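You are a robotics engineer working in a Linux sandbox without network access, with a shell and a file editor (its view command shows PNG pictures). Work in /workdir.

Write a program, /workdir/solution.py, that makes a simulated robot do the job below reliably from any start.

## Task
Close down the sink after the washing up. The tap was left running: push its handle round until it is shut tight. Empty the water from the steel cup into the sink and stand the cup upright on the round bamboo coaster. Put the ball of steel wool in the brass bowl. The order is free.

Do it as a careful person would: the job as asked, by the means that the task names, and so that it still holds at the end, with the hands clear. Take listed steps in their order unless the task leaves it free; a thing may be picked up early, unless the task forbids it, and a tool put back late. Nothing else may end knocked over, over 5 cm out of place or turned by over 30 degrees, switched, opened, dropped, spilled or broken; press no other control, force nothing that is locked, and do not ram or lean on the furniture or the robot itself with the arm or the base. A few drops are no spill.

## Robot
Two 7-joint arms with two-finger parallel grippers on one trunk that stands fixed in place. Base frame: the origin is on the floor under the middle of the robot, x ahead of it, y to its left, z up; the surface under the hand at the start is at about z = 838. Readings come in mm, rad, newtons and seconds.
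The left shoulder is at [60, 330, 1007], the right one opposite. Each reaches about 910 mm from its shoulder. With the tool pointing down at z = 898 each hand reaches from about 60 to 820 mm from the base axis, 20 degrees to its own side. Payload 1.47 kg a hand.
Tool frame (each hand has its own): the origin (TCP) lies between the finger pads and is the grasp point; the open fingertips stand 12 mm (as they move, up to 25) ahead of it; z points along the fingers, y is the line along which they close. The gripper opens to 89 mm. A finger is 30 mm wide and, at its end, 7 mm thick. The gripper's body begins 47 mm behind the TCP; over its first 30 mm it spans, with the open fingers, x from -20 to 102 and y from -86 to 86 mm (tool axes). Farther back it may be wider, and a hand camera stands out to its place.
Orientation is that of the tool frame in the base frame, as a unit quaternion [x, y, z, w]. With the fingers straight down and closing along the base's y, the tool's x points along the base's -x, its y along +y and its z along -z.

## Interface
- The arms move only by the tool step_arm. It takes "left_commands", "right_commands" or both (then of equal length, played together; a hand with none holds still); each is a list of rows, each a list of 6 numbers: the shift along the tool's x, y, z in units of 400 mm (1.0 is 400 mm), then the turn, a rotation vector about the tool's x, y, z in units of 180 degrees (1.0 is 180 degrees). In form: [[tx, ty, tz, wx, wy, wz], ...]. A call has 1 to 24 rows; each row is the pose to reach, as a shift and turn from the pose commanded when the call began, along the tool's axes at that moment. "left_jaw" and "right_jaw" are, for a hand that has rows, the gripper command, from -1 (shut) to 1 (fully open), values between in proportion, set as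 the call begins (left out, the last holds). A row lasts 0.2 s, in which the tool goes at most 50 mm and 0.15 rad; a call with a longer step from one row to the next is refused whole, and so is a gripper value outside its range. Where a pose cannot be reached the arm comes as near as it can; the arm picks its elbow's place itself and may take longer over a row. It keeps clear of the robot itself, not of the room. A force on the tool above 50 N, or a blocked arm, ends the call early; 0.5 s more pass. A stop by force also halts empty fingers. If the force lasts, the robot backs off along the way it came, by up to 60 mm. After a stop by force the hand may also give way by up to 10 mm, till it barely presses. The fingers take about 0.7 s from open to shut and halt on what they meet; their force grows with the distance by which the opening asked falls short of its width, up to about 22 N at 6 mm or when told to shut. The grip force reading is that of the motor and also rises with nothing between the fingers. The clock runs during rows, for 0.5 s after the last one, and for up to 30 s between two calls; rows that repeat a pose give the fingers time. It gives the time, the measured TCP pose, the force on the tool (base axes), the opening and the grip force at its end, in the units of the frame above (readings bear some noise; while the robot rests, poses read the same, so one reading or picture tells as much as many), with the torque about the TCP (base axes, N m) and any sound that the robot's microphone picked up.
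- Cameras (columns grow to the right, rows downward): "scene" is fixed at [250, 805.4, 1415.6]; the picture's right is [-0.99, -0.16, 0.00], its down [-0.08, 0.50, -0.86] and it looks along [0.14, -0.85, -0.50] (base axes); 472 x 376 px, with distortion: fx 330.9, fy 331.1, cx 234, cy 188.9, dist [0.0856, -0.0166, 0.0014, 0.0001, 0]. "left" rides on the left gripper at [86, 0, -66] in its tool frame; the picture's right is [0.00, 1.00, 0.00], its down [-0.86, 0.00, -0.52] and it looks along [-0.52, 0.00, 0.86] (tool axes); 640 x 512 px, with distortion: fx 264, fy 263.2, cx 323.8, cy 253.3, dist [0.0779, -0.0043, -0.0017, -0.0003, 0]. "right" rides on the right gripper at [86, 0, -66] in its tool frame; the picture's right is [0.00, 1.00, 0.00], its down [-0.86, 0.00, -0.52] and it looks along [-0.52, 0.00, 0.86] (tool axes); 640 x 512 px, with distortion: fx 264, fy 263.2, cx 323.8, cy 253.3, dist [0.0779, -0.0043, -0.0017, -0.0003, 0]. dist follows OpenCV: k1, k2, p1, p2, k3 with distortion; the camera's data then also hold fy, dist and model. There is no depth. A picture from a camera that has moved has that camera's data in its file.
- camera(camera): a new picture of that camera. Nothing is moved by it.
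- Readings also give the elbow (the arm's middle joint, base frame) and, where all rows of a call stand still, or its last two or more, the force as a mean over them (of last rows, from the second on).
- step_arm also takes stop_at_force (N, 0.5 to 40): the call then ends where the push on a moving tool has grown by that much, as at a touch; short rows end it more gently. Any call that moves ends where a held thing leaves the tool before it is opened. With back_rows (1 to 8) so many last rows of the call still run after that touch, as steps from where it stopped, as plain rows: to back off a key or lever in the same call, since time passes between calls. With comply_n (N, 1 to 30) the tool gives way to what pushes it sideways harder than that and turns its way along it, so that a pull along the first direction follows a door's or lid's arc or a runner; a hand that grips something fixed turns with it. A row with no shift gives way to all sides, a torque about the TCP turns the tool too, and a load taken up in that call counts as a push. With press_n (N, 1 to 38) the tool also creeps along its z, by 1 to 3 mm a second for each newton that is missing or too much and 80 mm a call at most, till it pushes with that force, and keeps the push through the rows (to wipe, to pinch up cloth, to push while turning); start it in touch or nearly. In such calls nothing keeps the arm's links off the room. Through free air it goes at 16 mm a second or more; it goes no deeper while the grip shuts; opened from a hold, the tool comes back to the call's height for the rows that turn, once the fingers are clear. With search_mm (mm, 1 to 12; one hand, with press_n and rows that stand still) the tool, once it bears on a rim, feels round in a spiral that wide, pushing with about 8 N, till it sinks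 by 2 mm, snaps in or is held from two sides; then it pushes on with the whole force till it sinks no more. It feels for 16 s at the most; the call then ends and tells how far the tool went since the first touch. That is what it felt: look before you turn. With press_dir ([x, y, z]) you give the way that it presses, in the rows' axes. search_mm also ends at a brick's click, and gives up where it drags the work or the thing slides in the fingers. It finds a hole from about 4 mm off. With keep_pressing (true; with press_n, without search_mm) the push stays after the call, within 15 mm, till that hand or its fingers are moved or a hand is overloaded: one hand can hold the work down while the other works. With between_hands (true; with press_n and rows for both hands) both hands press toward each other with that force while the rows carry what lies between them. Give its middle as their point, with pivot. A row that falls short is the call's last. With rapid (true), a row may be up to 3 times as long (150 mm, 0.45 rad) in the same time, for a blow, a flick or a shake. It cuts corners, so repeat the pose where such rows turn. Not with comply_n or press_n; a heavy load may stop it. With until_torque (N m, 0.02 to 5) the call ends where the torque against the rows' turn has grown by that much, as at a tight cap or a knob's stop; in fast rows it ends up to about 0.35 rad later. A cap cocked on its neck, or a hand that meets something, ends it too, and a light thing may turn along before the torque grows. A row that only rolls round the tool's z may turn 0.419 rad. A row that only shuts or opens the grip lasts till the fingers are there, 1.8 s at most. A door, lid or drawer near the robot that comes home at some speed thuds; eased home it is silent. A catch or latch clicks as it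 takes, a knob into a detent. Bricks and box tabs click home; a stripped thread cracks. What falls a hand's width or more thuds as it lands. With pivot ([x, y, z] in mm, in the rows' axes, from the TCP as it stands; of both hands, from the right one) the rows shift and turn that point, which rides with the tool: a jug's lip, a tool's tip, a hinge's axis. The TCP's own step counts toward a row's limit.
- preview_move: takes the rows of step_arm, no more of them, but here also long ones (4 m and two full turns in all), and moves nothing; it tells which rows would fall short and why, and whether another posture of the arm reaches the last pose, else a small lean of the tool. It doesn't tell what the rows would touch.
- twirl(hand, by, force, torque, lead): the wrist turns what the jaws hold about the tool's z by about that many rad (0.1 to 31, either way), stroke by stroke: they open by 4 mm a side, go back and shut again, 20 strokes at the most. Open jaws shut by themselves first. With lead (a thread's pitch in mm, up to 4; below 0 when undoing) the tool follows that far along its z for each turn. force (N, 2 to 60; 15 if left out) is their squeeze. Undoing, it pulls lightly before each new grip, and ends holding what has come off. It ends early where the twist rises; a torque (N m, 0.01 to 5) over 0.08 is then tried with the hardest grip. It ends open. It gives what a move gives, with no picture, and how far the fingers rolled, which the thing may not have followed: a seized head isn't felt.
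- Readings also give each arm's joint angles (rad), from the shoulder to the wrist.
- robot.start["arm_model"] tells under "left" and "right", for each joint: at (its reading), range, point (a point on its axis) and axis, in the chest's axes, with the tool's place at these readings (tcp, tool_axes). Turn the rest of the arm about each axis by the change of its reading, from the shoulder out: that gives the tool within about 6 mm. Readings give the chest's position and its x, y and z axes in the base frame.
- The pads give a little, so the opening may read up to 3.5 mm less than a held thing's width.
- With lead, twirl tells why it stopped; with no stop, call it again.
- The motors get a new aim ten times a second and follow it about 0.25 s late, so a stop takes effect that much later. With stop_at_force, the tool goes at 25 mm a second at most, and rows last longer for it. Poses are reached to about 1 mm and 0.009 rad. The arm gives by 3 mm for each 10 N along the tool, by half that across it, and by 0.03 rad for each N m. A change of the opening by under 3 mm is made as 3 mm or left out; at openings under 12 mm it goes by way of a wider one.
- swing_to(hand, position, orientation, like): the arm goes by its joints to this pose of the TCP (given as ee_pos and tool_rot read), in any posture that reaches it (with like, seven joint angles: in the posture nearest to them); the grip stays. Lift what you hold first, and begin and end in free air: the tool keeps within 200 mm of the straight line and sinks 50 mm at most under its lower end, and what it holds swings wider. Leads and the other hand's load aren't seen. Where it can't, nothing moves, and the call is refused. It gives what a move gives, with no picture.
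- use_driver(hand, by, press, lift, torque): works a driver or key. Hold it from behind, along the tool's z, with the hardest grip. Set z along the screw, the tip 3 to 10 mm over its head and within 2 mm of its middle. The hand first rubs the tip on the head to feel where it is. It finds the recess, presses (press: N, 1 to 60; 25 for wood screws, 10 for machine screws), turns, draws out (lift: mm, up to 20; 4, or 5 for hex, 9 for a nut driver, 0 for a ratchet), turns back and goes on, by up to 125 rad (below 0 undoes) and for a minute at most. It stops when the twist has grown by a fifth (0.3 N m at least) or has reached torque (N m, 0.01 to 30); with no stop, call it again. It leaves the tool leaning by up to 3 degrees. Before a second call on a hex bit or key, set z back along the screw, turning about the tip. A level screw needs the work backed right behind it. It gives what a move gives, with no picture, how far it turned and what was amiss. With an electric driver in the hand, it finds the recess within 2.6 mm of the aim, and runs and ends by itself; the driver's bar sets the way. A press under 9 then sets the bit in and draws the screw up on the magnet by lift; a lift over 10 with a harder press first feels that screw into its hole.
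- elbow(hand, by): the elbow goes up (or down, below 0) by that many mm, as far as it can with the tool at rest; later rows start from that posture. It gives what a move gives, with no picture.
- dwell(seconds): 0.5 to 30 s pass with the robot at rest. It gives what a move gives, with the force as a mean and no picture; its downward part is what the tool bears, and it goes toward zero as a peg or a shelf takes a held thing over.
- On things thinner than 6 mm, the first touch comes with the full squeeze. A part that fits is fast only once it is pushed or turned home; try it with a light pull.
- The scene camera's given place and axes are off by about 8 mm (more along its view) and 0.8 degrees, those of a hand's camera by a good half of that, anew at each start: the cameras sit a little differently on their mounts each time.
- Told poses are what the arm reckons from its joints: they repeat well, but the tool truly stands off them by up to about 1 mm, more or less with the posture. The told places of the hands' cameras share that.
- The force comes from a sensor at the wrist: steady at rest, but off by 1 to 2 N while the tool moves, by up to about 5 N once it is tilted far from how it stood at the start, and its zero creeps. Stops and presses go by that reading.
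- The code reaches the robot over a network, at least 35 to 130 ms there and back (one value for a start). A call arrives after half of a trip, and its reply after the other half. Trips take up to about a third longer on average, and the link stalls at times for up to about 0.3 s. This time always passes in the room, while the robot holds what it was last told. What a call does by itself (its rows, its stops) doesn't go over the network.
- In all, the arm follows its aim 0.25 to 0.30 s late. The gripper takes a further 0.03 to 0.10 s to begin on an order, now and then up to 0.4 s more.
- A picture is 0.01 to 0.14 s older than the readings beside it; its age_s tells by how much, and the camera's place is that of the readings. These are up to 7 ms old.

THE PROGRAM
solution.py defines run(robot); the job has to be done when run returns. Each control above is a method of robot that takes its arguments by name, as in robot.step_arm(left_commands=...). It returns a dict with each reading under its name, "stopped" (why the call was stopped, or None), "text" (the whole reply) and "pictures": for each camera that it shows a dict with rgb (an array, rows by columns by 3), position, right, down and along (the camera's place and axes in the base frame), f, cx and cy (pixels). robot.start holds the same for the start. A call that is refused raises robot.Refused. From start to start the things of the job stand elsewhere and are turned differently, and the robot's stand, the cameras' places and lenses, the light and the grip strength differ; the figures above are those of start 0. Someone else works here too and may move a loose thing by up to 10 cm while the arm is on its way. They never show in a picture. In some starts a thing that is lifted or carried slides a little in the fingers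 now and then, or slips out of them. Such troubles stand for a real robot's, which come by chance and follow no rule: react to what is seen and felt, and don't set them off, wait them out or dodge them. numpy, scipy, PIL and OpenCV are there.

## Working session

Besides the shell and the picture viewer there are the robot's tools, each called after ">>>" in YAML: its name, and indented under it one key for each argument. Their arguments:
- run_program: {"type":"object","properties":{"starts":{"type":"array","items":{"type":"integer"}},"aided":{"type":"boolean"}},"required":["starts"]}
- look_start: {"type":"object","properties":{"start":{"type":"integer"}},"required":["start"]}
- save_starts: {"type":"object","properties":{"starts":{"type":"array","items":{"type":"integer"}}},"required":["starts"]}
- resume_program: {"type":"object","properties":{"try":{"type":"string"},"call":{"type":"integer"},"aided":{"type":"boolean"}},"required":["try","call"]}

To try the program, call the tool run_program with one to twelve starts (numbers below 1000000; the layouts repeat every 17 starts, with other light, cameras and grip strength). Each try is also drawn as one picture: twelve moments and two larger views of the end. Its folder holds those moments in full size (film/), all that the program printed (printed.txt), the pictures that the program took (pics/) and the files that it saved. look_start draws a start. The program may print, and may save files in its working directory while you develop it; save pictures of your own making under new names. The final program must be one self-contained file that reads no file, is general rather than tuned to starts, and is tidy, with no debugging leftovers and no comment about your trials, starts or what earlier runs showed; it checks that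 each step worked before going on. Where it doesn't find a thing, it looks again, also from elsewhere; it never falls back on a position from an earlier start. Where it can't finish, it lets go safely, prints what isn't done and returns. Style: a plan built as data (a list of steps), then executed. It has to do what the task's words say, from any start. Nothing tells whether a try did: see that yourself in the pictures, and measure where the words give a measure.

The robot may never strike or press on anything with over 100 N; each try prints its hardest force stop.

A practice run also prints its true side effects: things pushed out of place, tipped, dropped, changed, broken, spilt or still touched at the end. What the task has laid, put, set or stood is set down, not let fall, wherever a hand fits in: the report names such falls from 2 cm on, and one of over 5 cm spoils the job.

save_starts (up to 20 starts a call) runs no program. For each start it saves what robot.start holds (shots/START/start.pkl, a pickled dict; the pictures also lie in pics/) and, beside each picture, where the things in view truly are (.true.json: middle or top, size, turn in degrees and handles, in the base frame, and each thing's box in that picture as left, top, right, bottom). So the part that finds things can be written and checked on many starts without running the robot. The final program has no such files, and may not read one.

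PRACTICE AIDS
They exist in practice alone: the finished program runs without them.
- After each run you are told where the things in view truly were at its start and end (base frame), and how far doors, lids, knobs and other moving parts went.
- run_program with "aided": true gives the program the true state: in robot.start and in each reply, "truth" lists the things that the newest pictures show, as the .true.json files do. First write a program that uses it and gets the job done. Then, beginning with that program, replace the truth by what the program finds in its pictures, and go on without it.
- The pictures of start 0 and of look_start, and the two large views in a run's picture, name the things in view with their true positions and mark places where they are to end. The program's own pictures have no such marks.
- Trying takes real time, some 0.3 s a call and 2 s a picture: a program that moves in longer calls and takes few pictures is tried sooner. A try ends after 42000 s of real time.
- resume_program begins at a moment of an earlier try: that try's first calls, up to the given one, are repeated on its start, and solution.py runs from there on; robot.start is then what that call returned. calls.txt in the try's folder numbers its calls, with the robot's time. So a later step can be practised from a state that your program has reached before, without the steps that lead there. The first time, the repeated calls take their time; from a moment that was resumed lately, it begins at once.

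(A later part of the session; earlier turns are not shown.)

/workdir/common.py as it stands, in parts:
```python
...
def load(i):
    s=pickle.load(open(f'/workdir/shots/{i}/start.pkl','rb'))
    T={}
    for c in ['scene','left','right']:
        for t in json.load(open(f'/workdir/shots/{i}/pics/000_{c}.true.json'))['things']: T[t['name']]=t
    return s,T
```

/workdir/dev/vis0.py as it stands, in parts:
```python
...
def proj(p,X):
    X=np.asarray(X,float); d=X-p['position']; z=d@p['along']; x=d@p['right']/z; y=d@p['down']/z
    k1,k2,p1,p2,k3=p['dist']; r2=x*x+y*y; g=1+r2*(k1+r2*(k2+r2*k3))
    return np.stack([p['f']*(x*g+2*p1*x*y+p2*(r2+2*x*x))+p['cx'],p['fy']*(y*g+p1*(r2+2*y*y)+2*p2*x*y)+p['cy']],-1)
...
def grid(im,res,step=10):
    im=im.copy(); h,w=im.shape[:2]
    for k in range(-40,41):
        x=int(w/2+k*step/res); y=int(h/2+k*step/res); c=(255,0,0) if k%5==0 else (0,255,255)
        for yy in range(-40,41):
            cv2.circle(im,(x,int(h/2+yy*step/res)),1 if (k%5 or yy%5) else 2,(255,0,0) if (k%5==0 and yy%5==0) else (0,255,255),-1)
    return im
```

View /workdir/pics/m1.png

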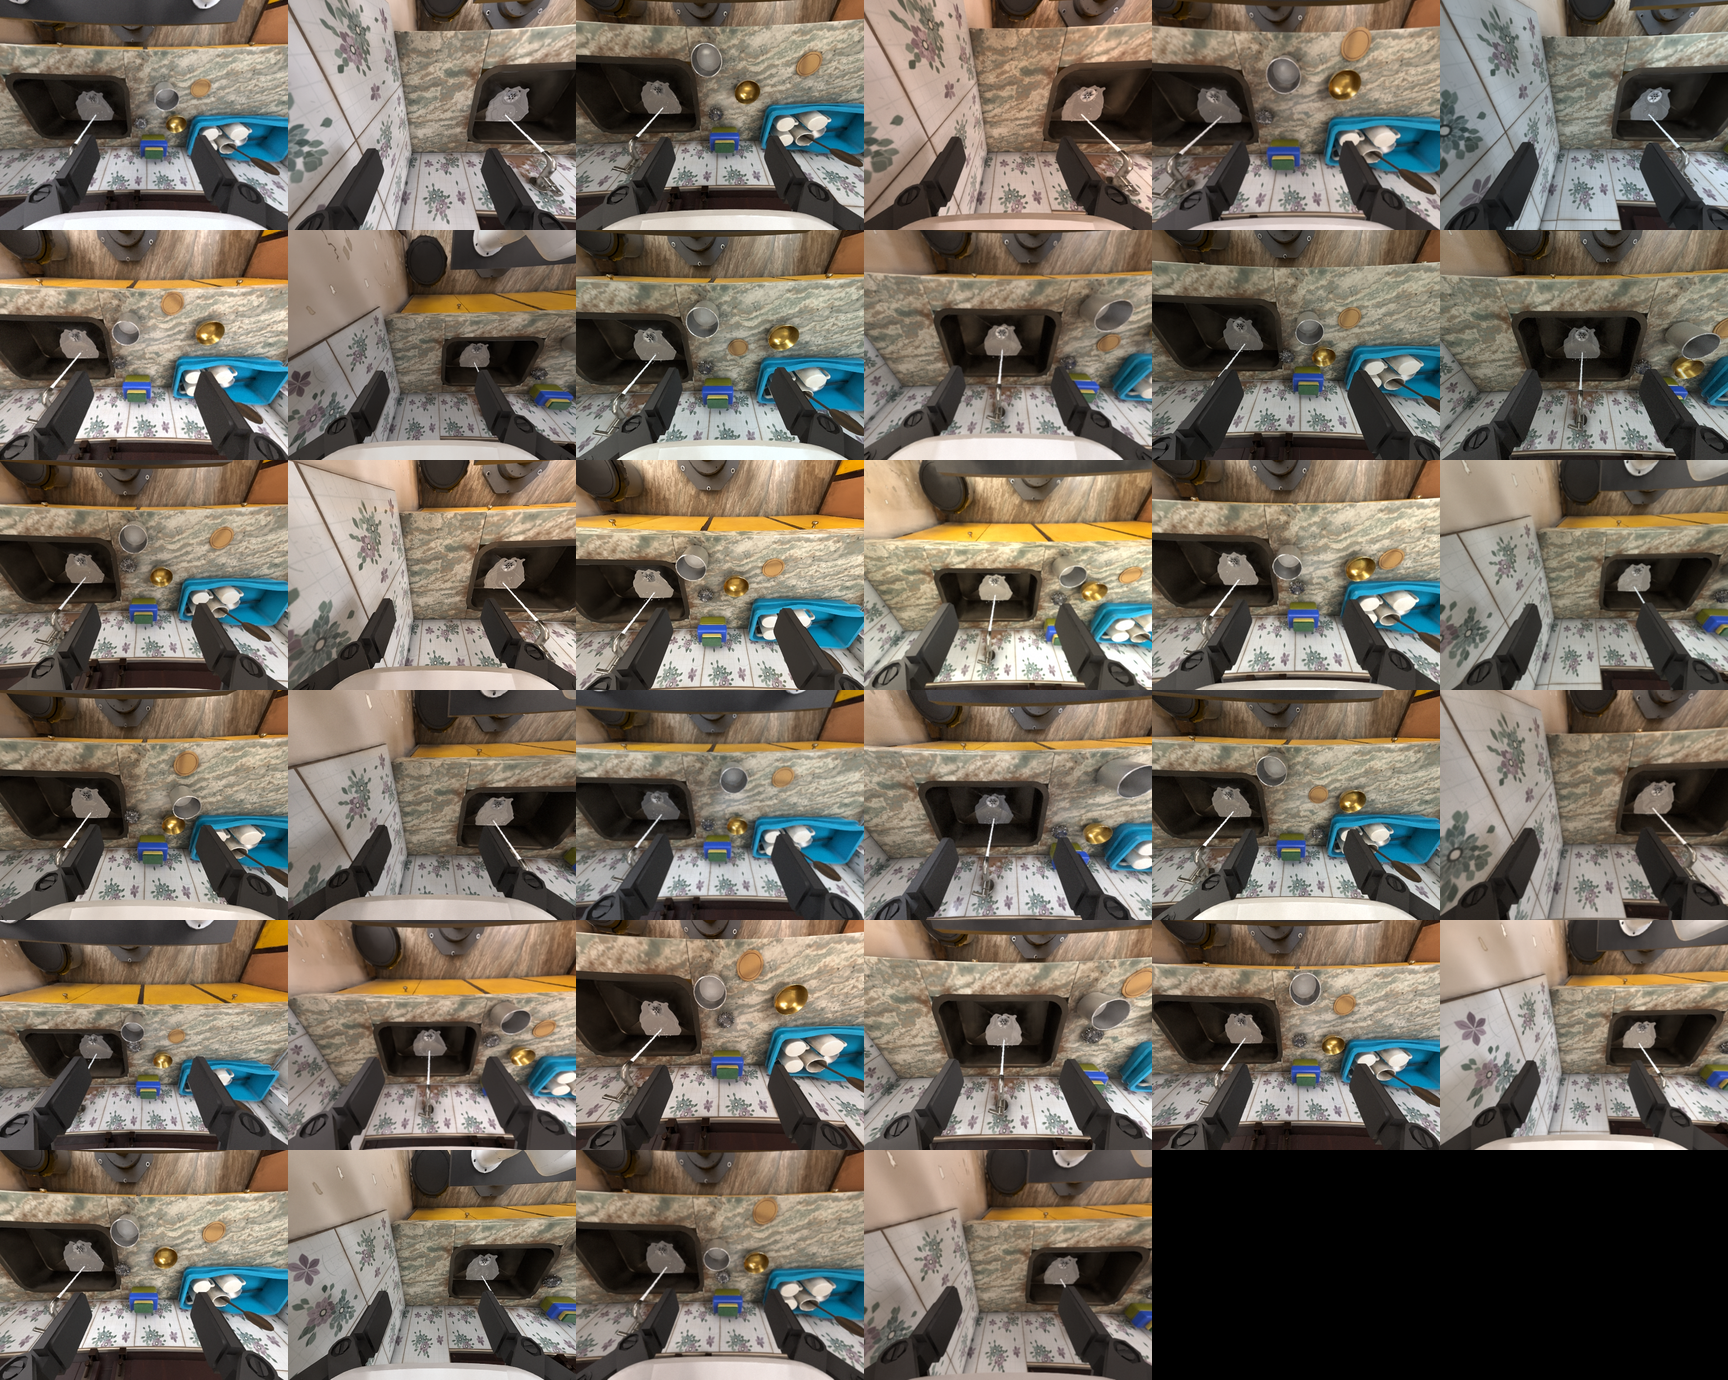

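View /workdir/pics/m2.png

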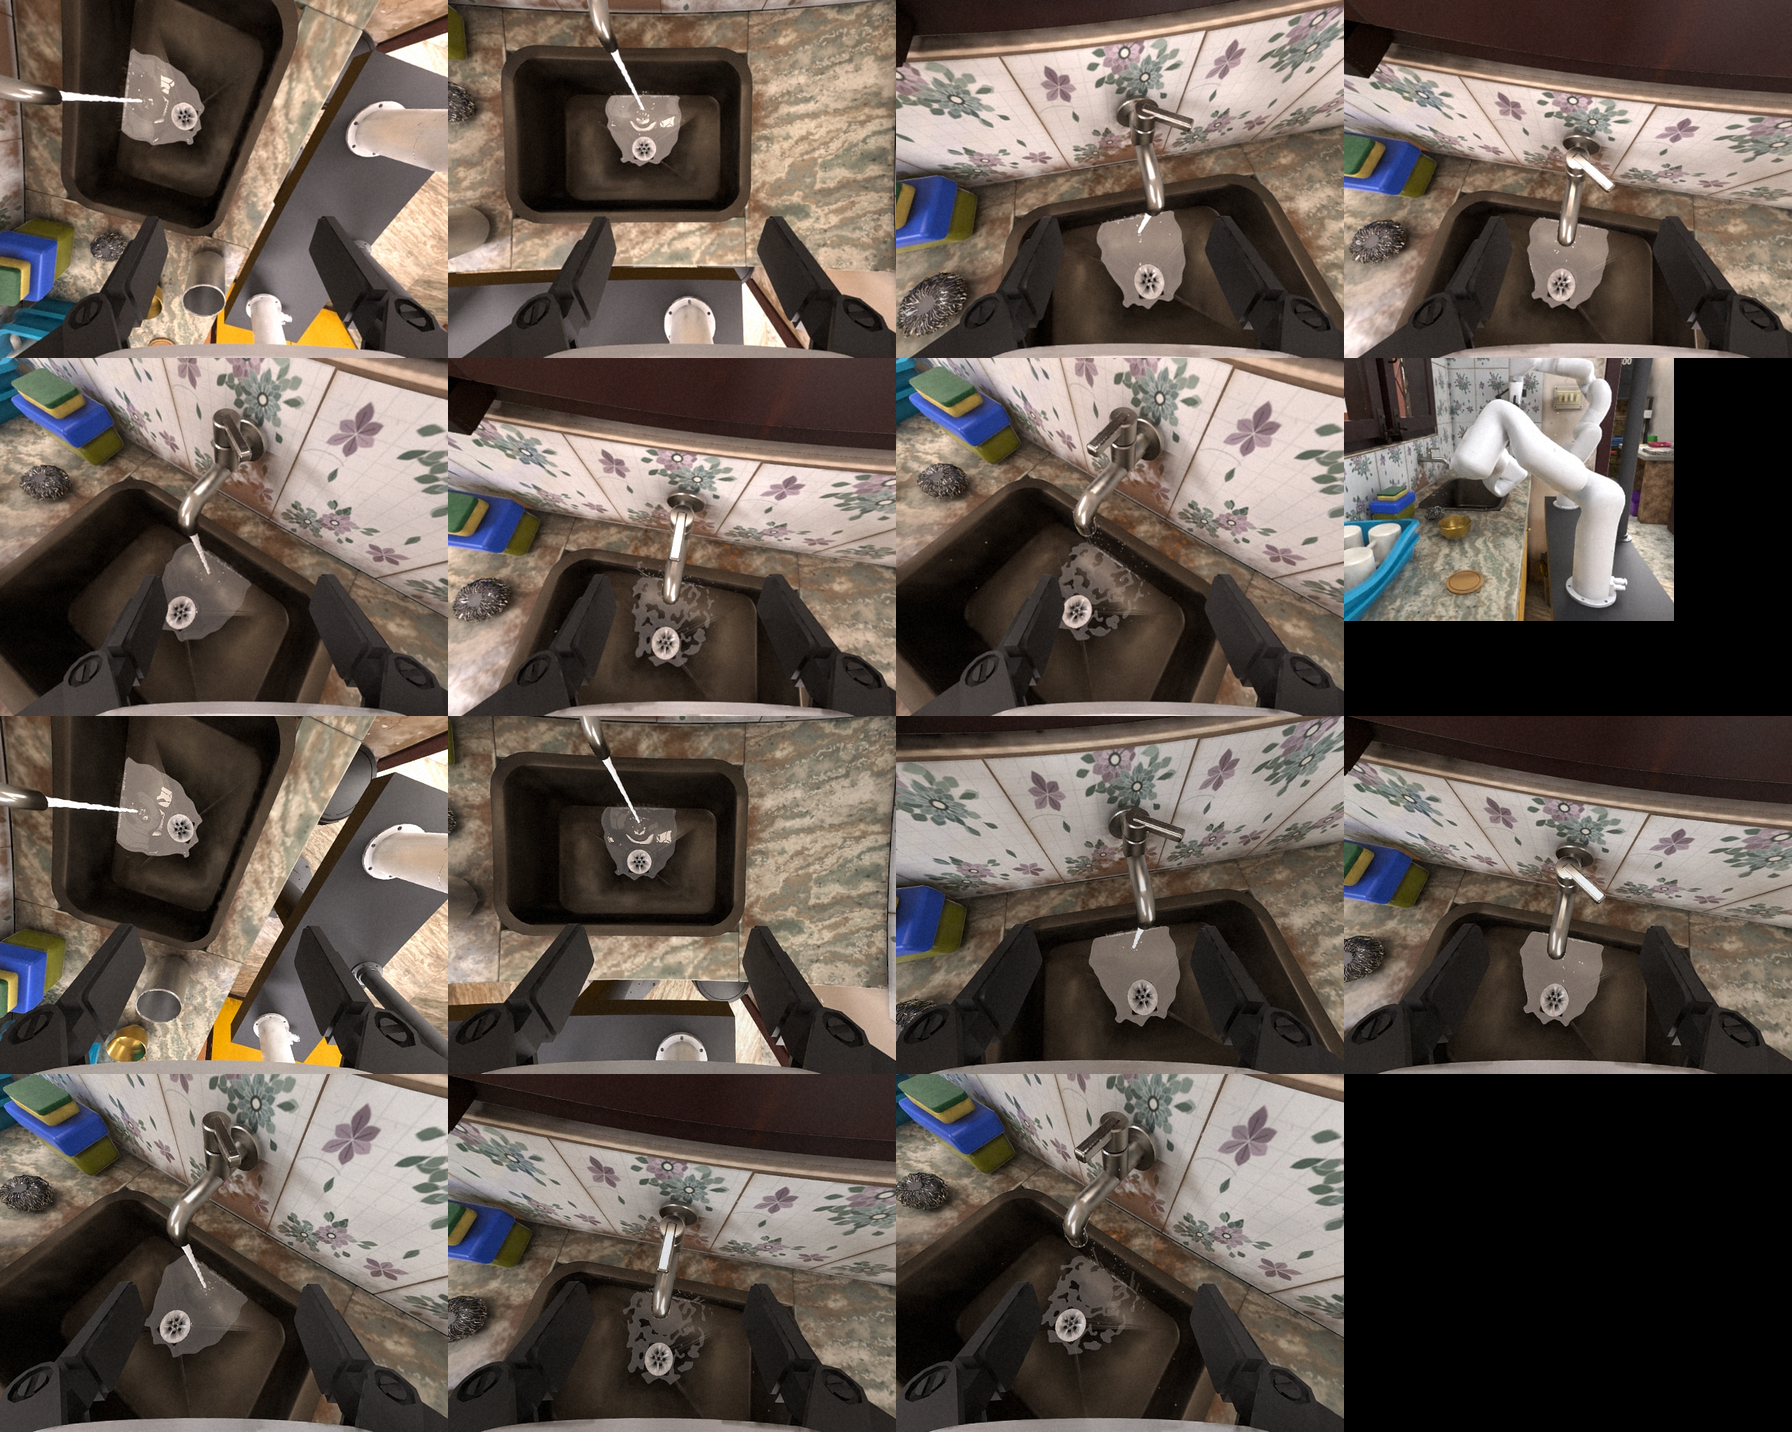

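```bash
cd /workdir && cat > dev/data.py <<'E'
import glob, pickle, json, numpy as np, cv2, os
def loadpic(path):
    d=json.load(open(path.replace('.png','.json')))
    d['rgb']=cv2.imread(path)[:,:,::-1].copy(); d['path']=path; return d
def run_data(run):
    M=pickle.load(open(run+'/meta.pkl','rb'))
    fs=[f for f in sorted(glob.glob(run+'/pics/*.png')) if '/000_' not in f]
    out=[]
    for m,f in zip(M,fs):
        if m['tag']=='scene': continue
        m=dict(m); m['pic']=loadpic(f); out.append(m)
    return out
RUNS=sorted(glob.glob('/workdir/runs/00[78]_*'))
E
cat > dev/see.py <<'E'
import cv2
import numpy as np
from scipy.optimize import least_squares
from scipy.spatial.transform import Rotation

COUNTER = 838.0


class View:
    """A hand camera's picture, with the pose from which it was taken."""

    def __init__(self, picture, tcp, tool, opening, mount):
        self.picture, self.tcp, self.tool, self.opening = picture, tcp, tool, opening
        self.rgb = np.asarray(picture["rgb"], np.float32)
        self.lens = np.array([[picture["f"], 0, picture["cx"]],
                              [0, picture.get("fy", picture["f"]), picture["cy"]], [0, 0, 1.0]])
        self.dist = np.array(picture.get("dist", [0] * 5), float)
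        self.set_mount(mount)

    def pose(self, mount):
        axes = np.array([self.picture[k] for k in ("right", "down", "along")], float).T
        return (np.array(self.picture["position"], float) + axes @ mount[:3],
                axes @ Rotation.from_rotvec(mount[3:], degrees=True).as_matrix())

    def set_mount(self, mount):
        self.eye, self.axes = self.pose(mount)
        self.free = np.full(self.rgb.shape[:2], 1, np.uint8)
        half = self.opening / 2
        tip = min(24, 24 - (self.opening - 55) / 3)
        for side in (-1, 1):
            finger = [(x, side * y, z) for x in (-18, 18)
                      for y, z in ((half - 3, tip + 3), (half + 10, tip + 3), (half - 3, -60), (half + 40, -50))]
            knuckle = [(x, side * y, z) for x in (-22, 22)
                       for y, z in ((half + 3, tip - 48), (half + 40, tip - 48), (0, -66), (95, -50))]
            for corners in (finger, knuckle):
                self.hide(self.tcp + np.array(corners) @ self.tool.T)
        self.free[-45:] = 0

    def hide(self, points):
        cv2.fillConvexPoly(self.free, cv2.convexHull(self.pixels(points).astype(np.int32)), 0)

    def pixels(self, points):
        local = (np.asarray(points, float) - self.eye) @ self.axes
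        x, y = (np.clip(local[..., i] / np.maximum(local[..., 2], 1), -2.5, 2.5) for i in (0, 1))
        k1, k2, p1, p2, k3 = self.dist
        rr = x * x + y * y
        r2 = np.minimum(rr, 3)
        gain = 1 + r2 * (k1 + r2 * (k2 + r2 * k3))
        u = x * gain + 2 * p1 * x * y + p2 * (rr + 2 * x * x)
        v = y * gain + 2 * p2 * x * y + p1 * (rr + 2 * y * y)
        return np.stack([u, v], -1) * np.diag(self.lens)[:2] + self.lens[:2, 2]

    def sample(self, points):
        """Colours at a 2-d array of points, and where the view of them is free."""
        uv = self.pixels(points).astype(np.float32)
        return (cv2.remap(self.rgb, uv, None, cv2.INTER_LINEAR, borderMode=cv2.BORDER_REPLICATE),
                cv2.remap(self.free, uv, None, cv2.INTER_NEAREST) > 0)


def level_grid(low, high, z, step):
    x, y = np.meshgrid(np.arange(low[0], high[0], step), np.arange(low[1], high[1], step), indexing="ij")
    return np.stack([x, y, np.full_like(x, z)], -1)


def blur(image, sigma):
    return cv2.GaussianBlur(image, (0, 0), sigma)


def calibrate(views, grid, top):
    """The camera's offset on its mount that makes the counter's grain agree between the views."""
    step = grid[1, 0, 0] - grid[0, 0, 0]
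    flats = []
    for view in views:
        rgb, free = view.sample(grid)
        grey = np.log(rgb.mean(-1) + 10)
        grain = blur(grey, 1) - blur(grey, 6)
        grain /= np.sqrt(blur(grain ** 2, 10)) + 0.01
        flats.append((np.clip(128 + 45 * grain, 0, 255).astype(np.uint8),
                      cv2.erode((free & top).astype(np.uint8), np.ones((21, 21)))))
    pairs = []
    for i, (a, free_a) in enumerate(flats):
        for j, (b, free_b) in enumerate(flats[:i]):
            spots = cv2.goodFeaturesToTrack(a, 200, 0.05, 10, mask=free_a & free_b, blockSize=9)
            found = []
            for u, v in [] if spots is None else spots[:, 0].astype(int):
                if min(u, v) < 26 or v + 27 > a.shape[0] or u + 27 > a.shape[1]:
                    continue
                fit = cv2.matchTemplate(b[v - 26:v + 27, u - 26:u + 27], a[v - 12:v + 13, u - 12:u + 13], cv2.TM_CCOEFF_NORMED)
                r, c = np.unravel_index(fit.argmax(), fit.shape)
                if fit[r, c] > 0.75 and 0 < r < 28 and 0 < c < 28:
                    shift = [r - 14 + vertex(fit[r - 1:r + 2, c]), c - 14 + vertex(fit[r, c - 1:c + 2]), 0]
                    found.append([grid[v, u], grid[v, u] + step * np.array(shift)])
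            if found:
                pairs.append([(w, (p - w.eye) @ w.axes) for w, p in zip((views[i], views[j]), np.swapaxes(found, 0, 1))])

    def on_counter(view, rays, mount):
        eye, axes = view.pose(mount)
        rays = rays @ axes.T
        return eye[:2] + rays[:, :2] * (COUNTER - eye[2]) / rays[:, 2:]

    def misfit(mount):
        gaps = [(on_counter(*a, mount) - on_counter(*b, mount)).ravel() for a, b in pairs]
        return np.concatenate(gaps + [mount / [3, 3, 4, 0.3, 0.3, 0.3]])

    mount = np.zeros(6)
    for scale in (3, 0.7):
        res = least_squares(misfit, mount, loss="cauchy", f_scale=scale); mount = res.x
    calibrate.info = (len(res.fun) // 2, np.median(abs(misfit(np.zeros(6)))), np.median(abs(res.fun)))
    return mount


def vertex(three):
    """Where, about the middle one of three evenly spaced values, their parabola peaks."""
    return 0.5 * (three[0] - three[2]) / min(three[0] - 2 * three[1] + three[2], -1e-9)
E
cat > dev/t1.py <<'E'
import sys; sys.path.insert(0,'/workdir/dev')
from data import *; from see import *
import time
np.set_printoptions(precision=2,suppress=True,linewidth=170)
MO={}
for run in RUNS:
    D=run_data(run); sink=np.array(D[1]['truth']['steel sink']['centre'])[:2]
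    for side in ('left','right'):
        tags=('survey',) if side=='left' else ('rsurvey',)
        for tg in (tags,('survey','survey2','cup hover','scourer hover','scourer placed') if side=='left' else ('rsurvey','tap1','tap2','tap3')):
            V=[View(m['pic'],m['pos'],m['rot'],m['width'],np.zeros(6)) for m in D if m['side']==side and m['tag'] in tg]
            g=level_grid(sink+[-300,-500],sink+[260,900],COUNTER,1.5)
            d=g[...,:2]-sink
            top=(d[...,0]>-270)&(d[...,0]<235)&(d[...,1]>-485)&~((abs(d[...,0])<165)&(abs(d[...,1])<235))
            t=time.time(); mo=calibrate(V,g,top); print(run[-7:],side,len(V),mo,np.array(calibrate.info),round(time.time()-t,1))
        MO[run,side]=mo
pickle.dump(MO,open('dev/mounts.pkl','wb'))
E
python3 dev/t1.py
```

```text
start12 left 3 [ 6.16  3.15  3.74 -0.29 -0.11  0.27] [450.     5.88   0.17] 0.2
start12 left 7 [ 5.69  2.11  4.7  -0.37 -0.08  0.05] [2476.      1.93    0.3 ] 0.5
start12 right 2 [0.43 2.88 4.53 0.21 0.29 0.01] [140.     1.39   0.08] 0.1
start12 right 5 [0.92 3.76 4.56 0.31 0.23 0.19] [604.     1.8    0.25] 0.3
_start7 left 3 [-1.14 -4.62  9.19  0.05  0.07  0.06] [433.     4.22   0.15] 0.1
_start7 left 7 [-2.01 -5.26  7.83 -0.03  0.25 -0.09] [2450.      2.97    0.24] 0.5
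_start7 right 2 [ 1.73 -2.05  0.57  0.53  0.33 -0.53] [141.     5.3    0.12] 0.1
_start7 right 5 [ 2.99 -0.67  3.43  0.68  0.22 -0.28] [599.     2.85   0.31] 0.2
_start9 left 3 [-1.05  4.97 -4.75  0.54 -0.86 -0.08] [430.     3.11   0.26] 0.1
_start9 left 7 [-2.21  5.35 -3.06  0.65 -0.69 -0.19] [2304.      2.3     0.31] 0.5
_start9 right 2 [-2.65  0.54 -1.85 -0.35 -0.16 -0.06] [110.     4.32   0.14] 0.1
_start9 right 5 [-1.11  2.54 -6.64 -0.21 -0.12 -0.22] [571.     3.64   0.27] 0.3
start18 left 3 [-3.82 -0.09  6.19 -0.33 -0.14 -0.41] [440.     4.18   0.12] 0.1
start18 left 7 [-4.37 -0.45  7.29 -0.37 -0.1  -0.42] [2543.      2.65    0.19] 0.5
start18 right 2 [-6.37 -1.1  -2.08 -0.3  -0.23 -0.04] [98.    6.17  0.17] 0.1
start18 right 5 [-5.78 -0.74 -1.81 -0.37 -0.36  0.36] [549.     3.23   0.32] 0.2
start19 left 3 [ 1.48 -0.85 -7.78  0.15 -0.38 -0.1 ] [409.     2.97   0.17] 0.1
start19 left 7 [ 1.4  -1.04 -6.55  0.18 -0.38 -0.26] [2217.      2.55    0.25] 0.5
start19 right 2 [  1.36   0.53 -11.01   0.02  -0.04   0.  ] [106.     3.13   0.15] 0.1
start19 right 5 [-0.92  0.04 -3.93  0.02 -0.07  0.15] [552.     1.62   0.46] 0.3
start20 left 3 [-1.11 -0.42  8.19 -0.14 -0.03 -0.2 ] [432.     1.98   0.15] 0.1
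start20 left 7 [-0.95 -0.53  8.55 -0.2  -0.08 -0.01] [2393.      2.4     0.22] 0.5
start20 right 2 [ 2.57  0.55  0.9  -0.41 -0.23 -0.05] [106.     4.13   0.13] 0.1
start20 right 5 [ 3.26  0.65  1.6  -0.44 -0.36  0.11] [531.     2.58   0.28] 0.2
start21 left 3 [-0.89  5.86 -4.87 -0.35 -0.43  0.65] [458.     7.22   0.24] 0.1
start21 left 7 [-2.53  6.48 -6.58 -0.26 -0.15  0.57] [2199.      4.36    0.32] 0.5
start21 right 2 [-8.14  4.55  9.96  0.31  0.13  0.07] [105.     3.25   0.16] 0.1
start21 right 5 [-4.36  7.31  1.92  0.35  0.01  0.18] [547.     2.64   0.36] 0.2
start22 left 3 [ 1.22  3.1  -5.   -0.18 -0.04  0.2 ] [396.     1.9    0.22] 0.1
start22 left 7 [-1.04  2.97 -3.35 -0.16  0.24  0.19] [1901.      1.53    0.37] 0.5
start22 right 2 [-1.02  1.52 -0.83 -0.4  -0.21 -0.04] [131.     3.2    0.11] 0.1
start22 right 5 [-0.47  1.65  4.   -0.38 -0.18 -0.03] [553.     3.02   0.23] 0.2
start23 left 3 [-1.56 -2.86  7.89 -0.03 -0.94 -0.35] [442.     5.01   0.19] 0.1
start23 left 7 [-1.71 -3.15  7.14 -0.01 -0.85 -0.66] [2406.      4.28    0.31] 0.5
start23 right 2 [2.04 0.23 8.53 0.05 0.28 0.  ] [94.    6.22  0.11] 0.1
start23 right 5 [2.59 1.34 7.72 0.09 0.25 0.18] [587.     3.67   0.39] 0.3
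start25 left 3 [ 3.24 -1.98 -3.02 -0.54  0.34 -0.13] [448.     3.55   0.15] 0.1
start25 left 7 [ 3.14 -2.06 -2.57 -0.59  0.31  0.05] [2291.      2.61    0.23] 0.5
start25 right 2 [-0.03  2.6  15.04 -0.51 -0.28 -0.06] [102.     8.54   0.14] 0.1
start25 right 5 [ 3.37  4.52  5.5  -0.35 -0.16 -0.6 ] [564.     5.46   0.29] 0.3
start27 left 3 [-1.43  1.47  6.01 -0.11  0.07  0.01] [422.     2.06   0.13] 0.1
start27 left 7 [-1.33  1.43  5.46 -0.08  0.11 -0.08] [2168.      1.8     0.25] 0.5
start27 right 2 [-3.63 -3.05  9.69 -0.16 -0.04 -0.07] [112.     0.59   0.14] 0.1
start27 right 5 [-0.89  1.65  3.12  0.33  0.03 -0.59] [587.     1.91   0.69] 0.3
```

```bash
cd /workdir && cat > dev/t2.py <<'E'
import sys; sys.path.insert(0,'/workdir/dev')
from data import *; from see import *
np.set_printoptions(precision=2,suppress=True,linewidth=170)
MO=pickle.load(open('dev/mounts.pkl','rb'))
rows={n:[] for n in ('steel cup','bamboo coaster','bell metal bowl','steel scourer')}
Z={'steel cup':lambda t:t['foot_top_z'][1],'bamboo coaster':lambda t:844,'bell metal bowl':lambda t:884,'steel scourer':lambda t:t['centre'][2]+3}
for run in RUNS[:]:
    D=run_data(run)
    for n in rows:
        row=[]
        for tag,k in {'steel cup':[('survey',0),('survey',2),('cup hover',0),('cup down',0),('cup placed',0),('end',0)],'bamboo coaster':[('survey',0),('survey',1),('survey',2),('cup hover',0),('coaster look',0),('coaster near',0)],
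                'bell metal bowl':[('survey',0),('survey',1),('survey',2),('bowl look',0),('bowl near',0),('end',0)],'steel scourer':[('survey',0),('survey',1),('survey',2),('scourer hover',0),('scourer down',0),('scourer placed',0)]}[n]:
            m=[m for m in D if m['tag']==tag][k]
            T={}
            for q in D:
                T.update(q['truth'])
                if q is m: break
            t=T.get(n) or D[2]['truth'][n]; c=np.array(t['centre'])
            v=View(m['pic'],m['pos'],m['rot'],m['width'],MO[run,'left'])
            rgb,free=v.sample(level_grid(c[:2]-70,c[:2]+70.1,Z[n](t),1))
            rgb[~free]=rgb[~free]*0.6+[60,0,0]
            rgb=rgb.astype(np.uint8); cv2.circle(rgb,(70,70),1,(255,0,0),-1); row.append(rgb)
        rows[n].append(np.vstack(row))
for nm,ns in (('a',['steel cup','bamboo coaster']),('b',['bell metal bowl','steel scourer'])):
    cv2.imwrite(f'pics/r{nm}.png',np.vstack([np.hstack(rows[n]) for n in ns])[:,:,::-1])
E
python3 dev/t2.py
```

```text
(no output)
```

View /workdir/pics/ra.png

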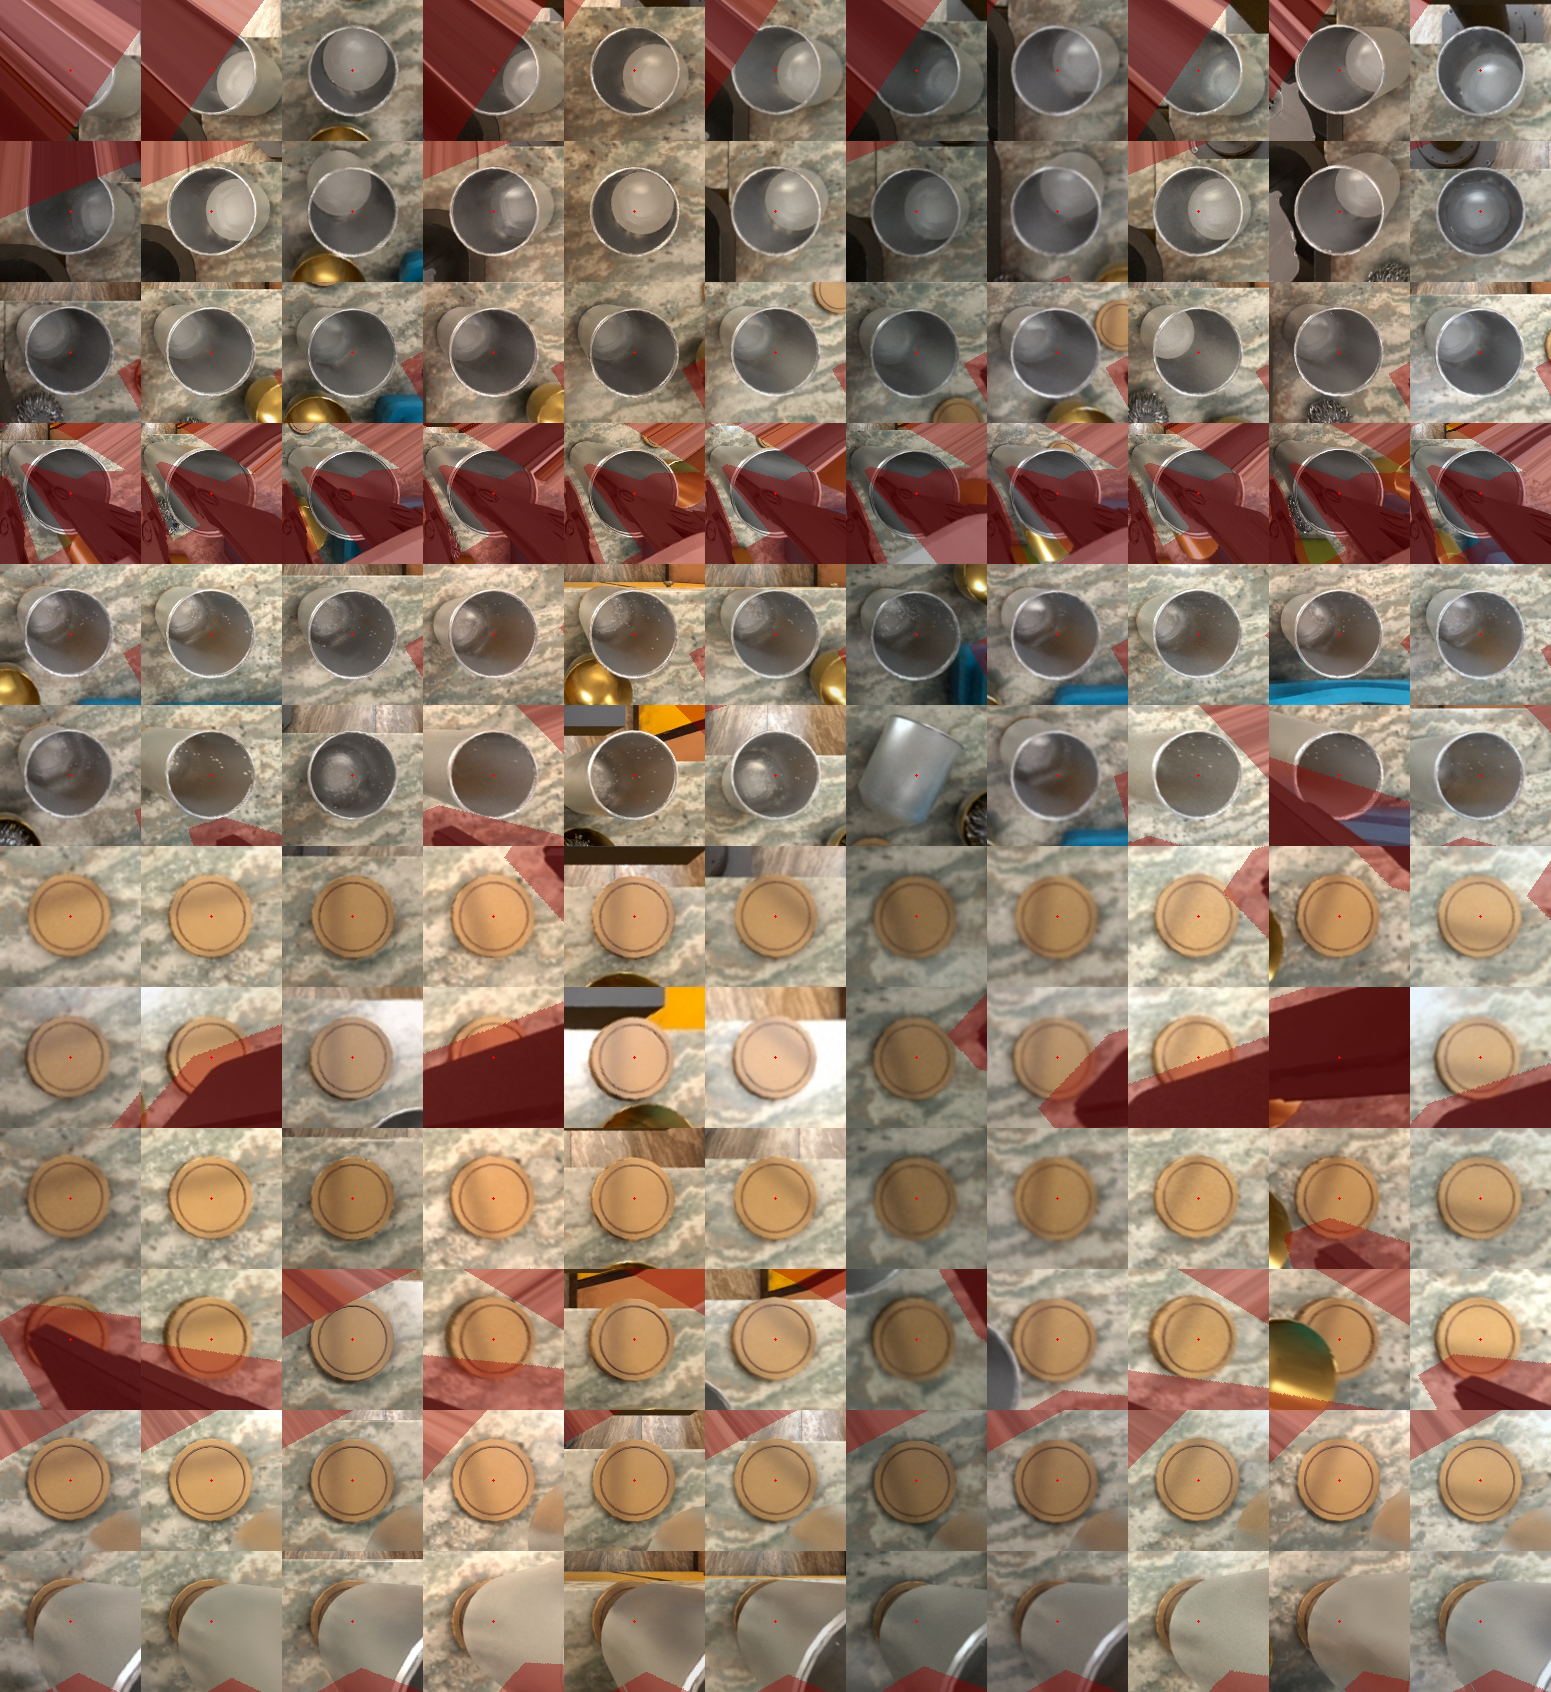

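View /workdir/pics/rb.png

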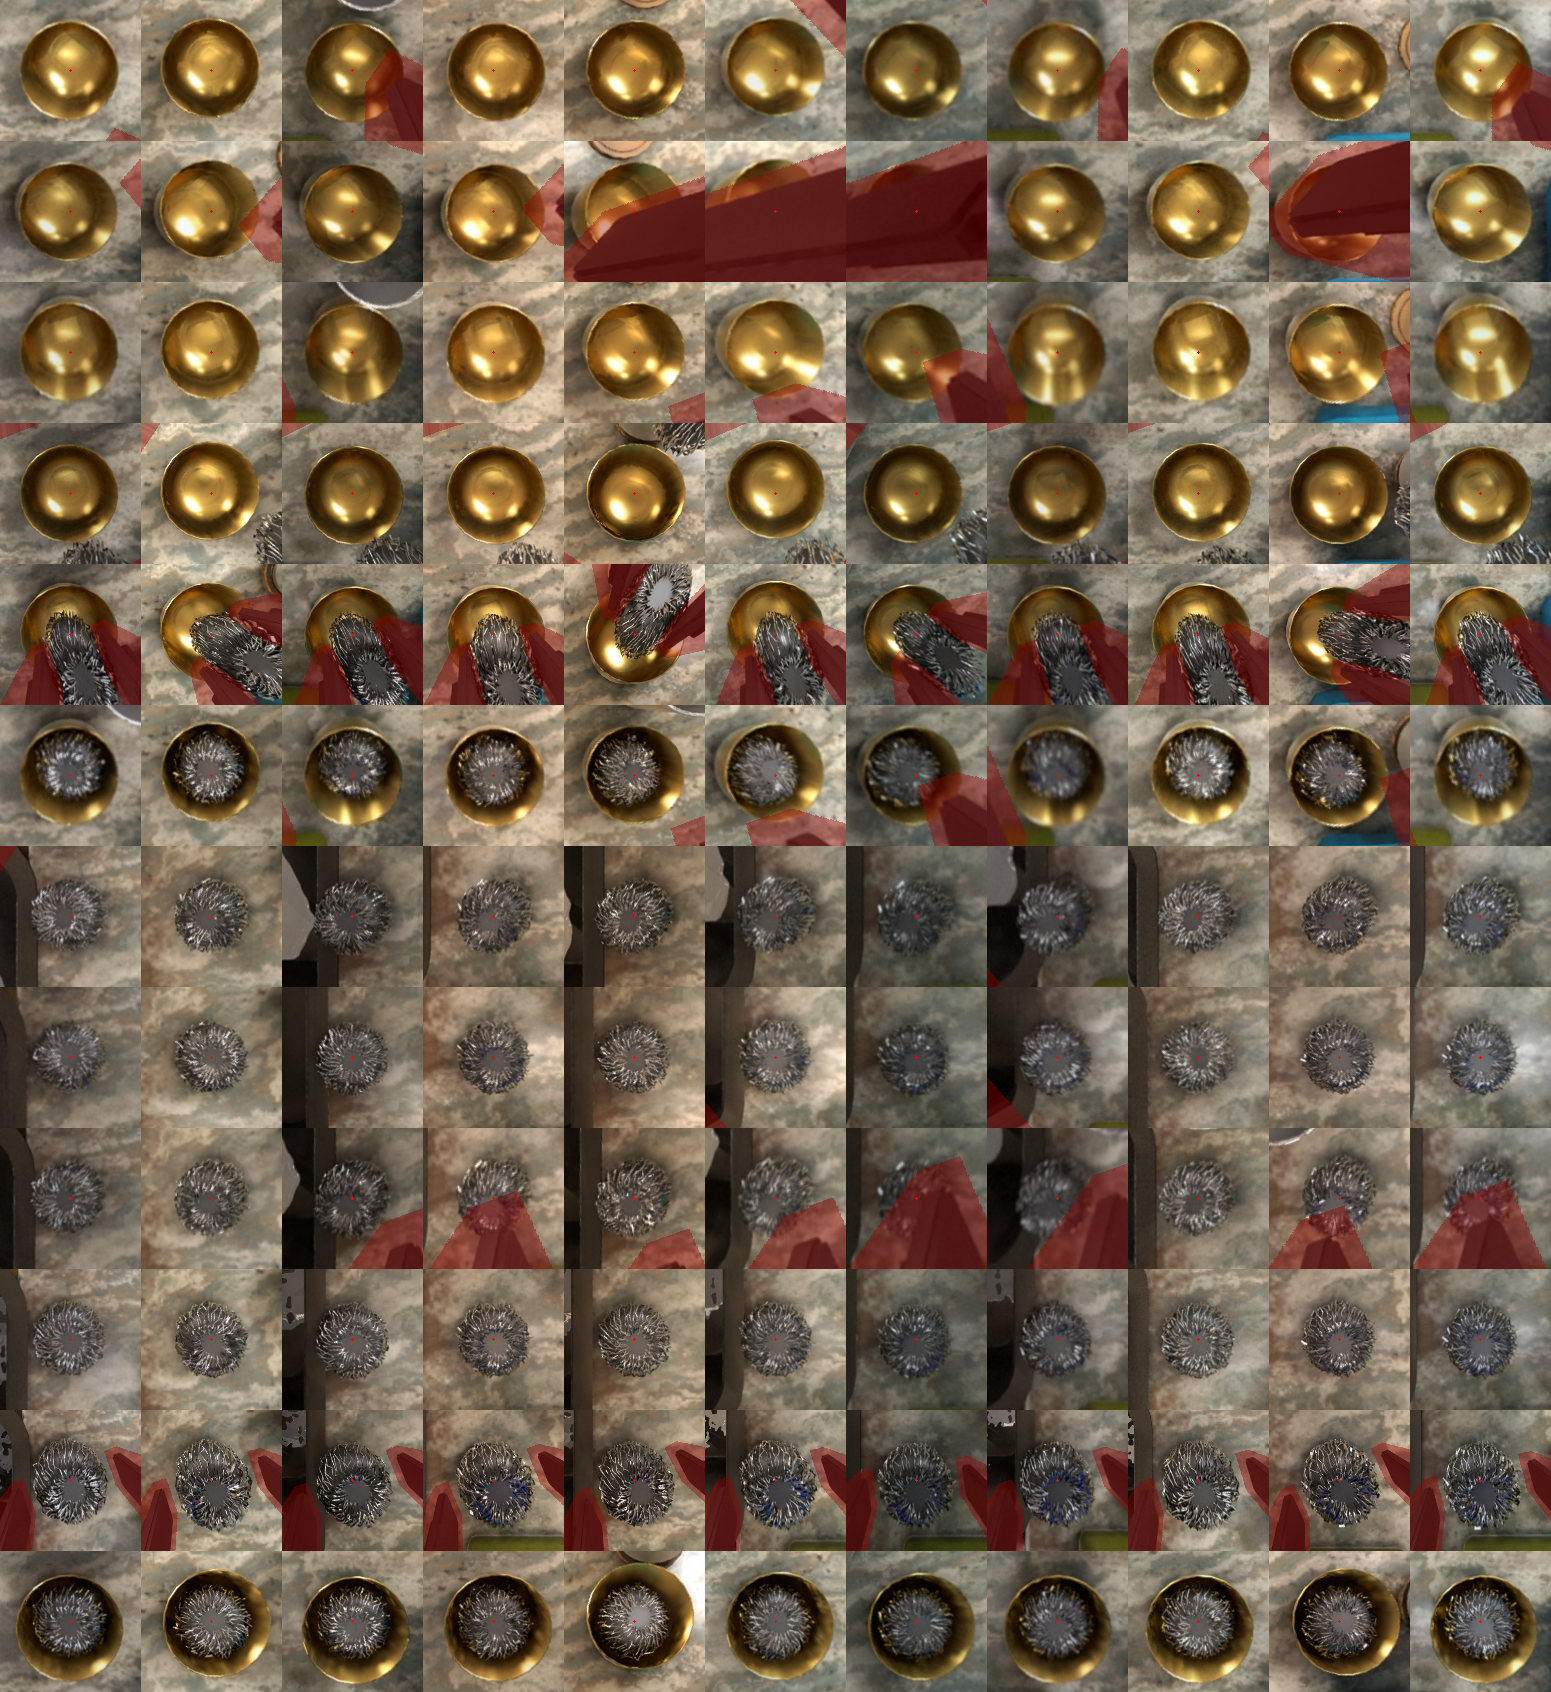

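```bash
cd /workdir && cat > dev/t3.py <<'E'
import sys; sys.path.insert(0,'/workdir/dev')
from data import *; from see import *
MO=pickle.load(open('dev/mounts.pkl','rb'))
cols=[]
for run in RUNS[3:11]:
    D=run_data(run); row=[]
    for tag in ('tap3','tap2','tap1','tap2s','tap1s'):
        m=[m for m in D if m['tag']==tag][0]
        c=np.array(m['truth']['kitchen tap']['pivot'])
        v=View(m['pic'],m['pos'],m['rot'],m['width'],MO[run,'right'])
        rgb,free=v.sample(level_grid(c[:2]-[100,55],c[:2]+[50,55],1042,0.5))
        rgb=rgb.astype(np.uint8); cv2.circle(rgb,(110,200),2,(255,0,0),-1)
        a=np.radians(180+m['truth']['kitchen tap']['now']); cv2.circle(rgb,(int(110+94*np.sin(a)),int(200+94*np.cos(a))),2,(255,0,0),-1)
        row.append(rgb)
    cols.append(np.vstack(row))
cv2.imwrite('pics/ra.png',np.hstack(cols)[:,:,::-1])
E
python3 dev/t3.py
```

```text
(no output)
```

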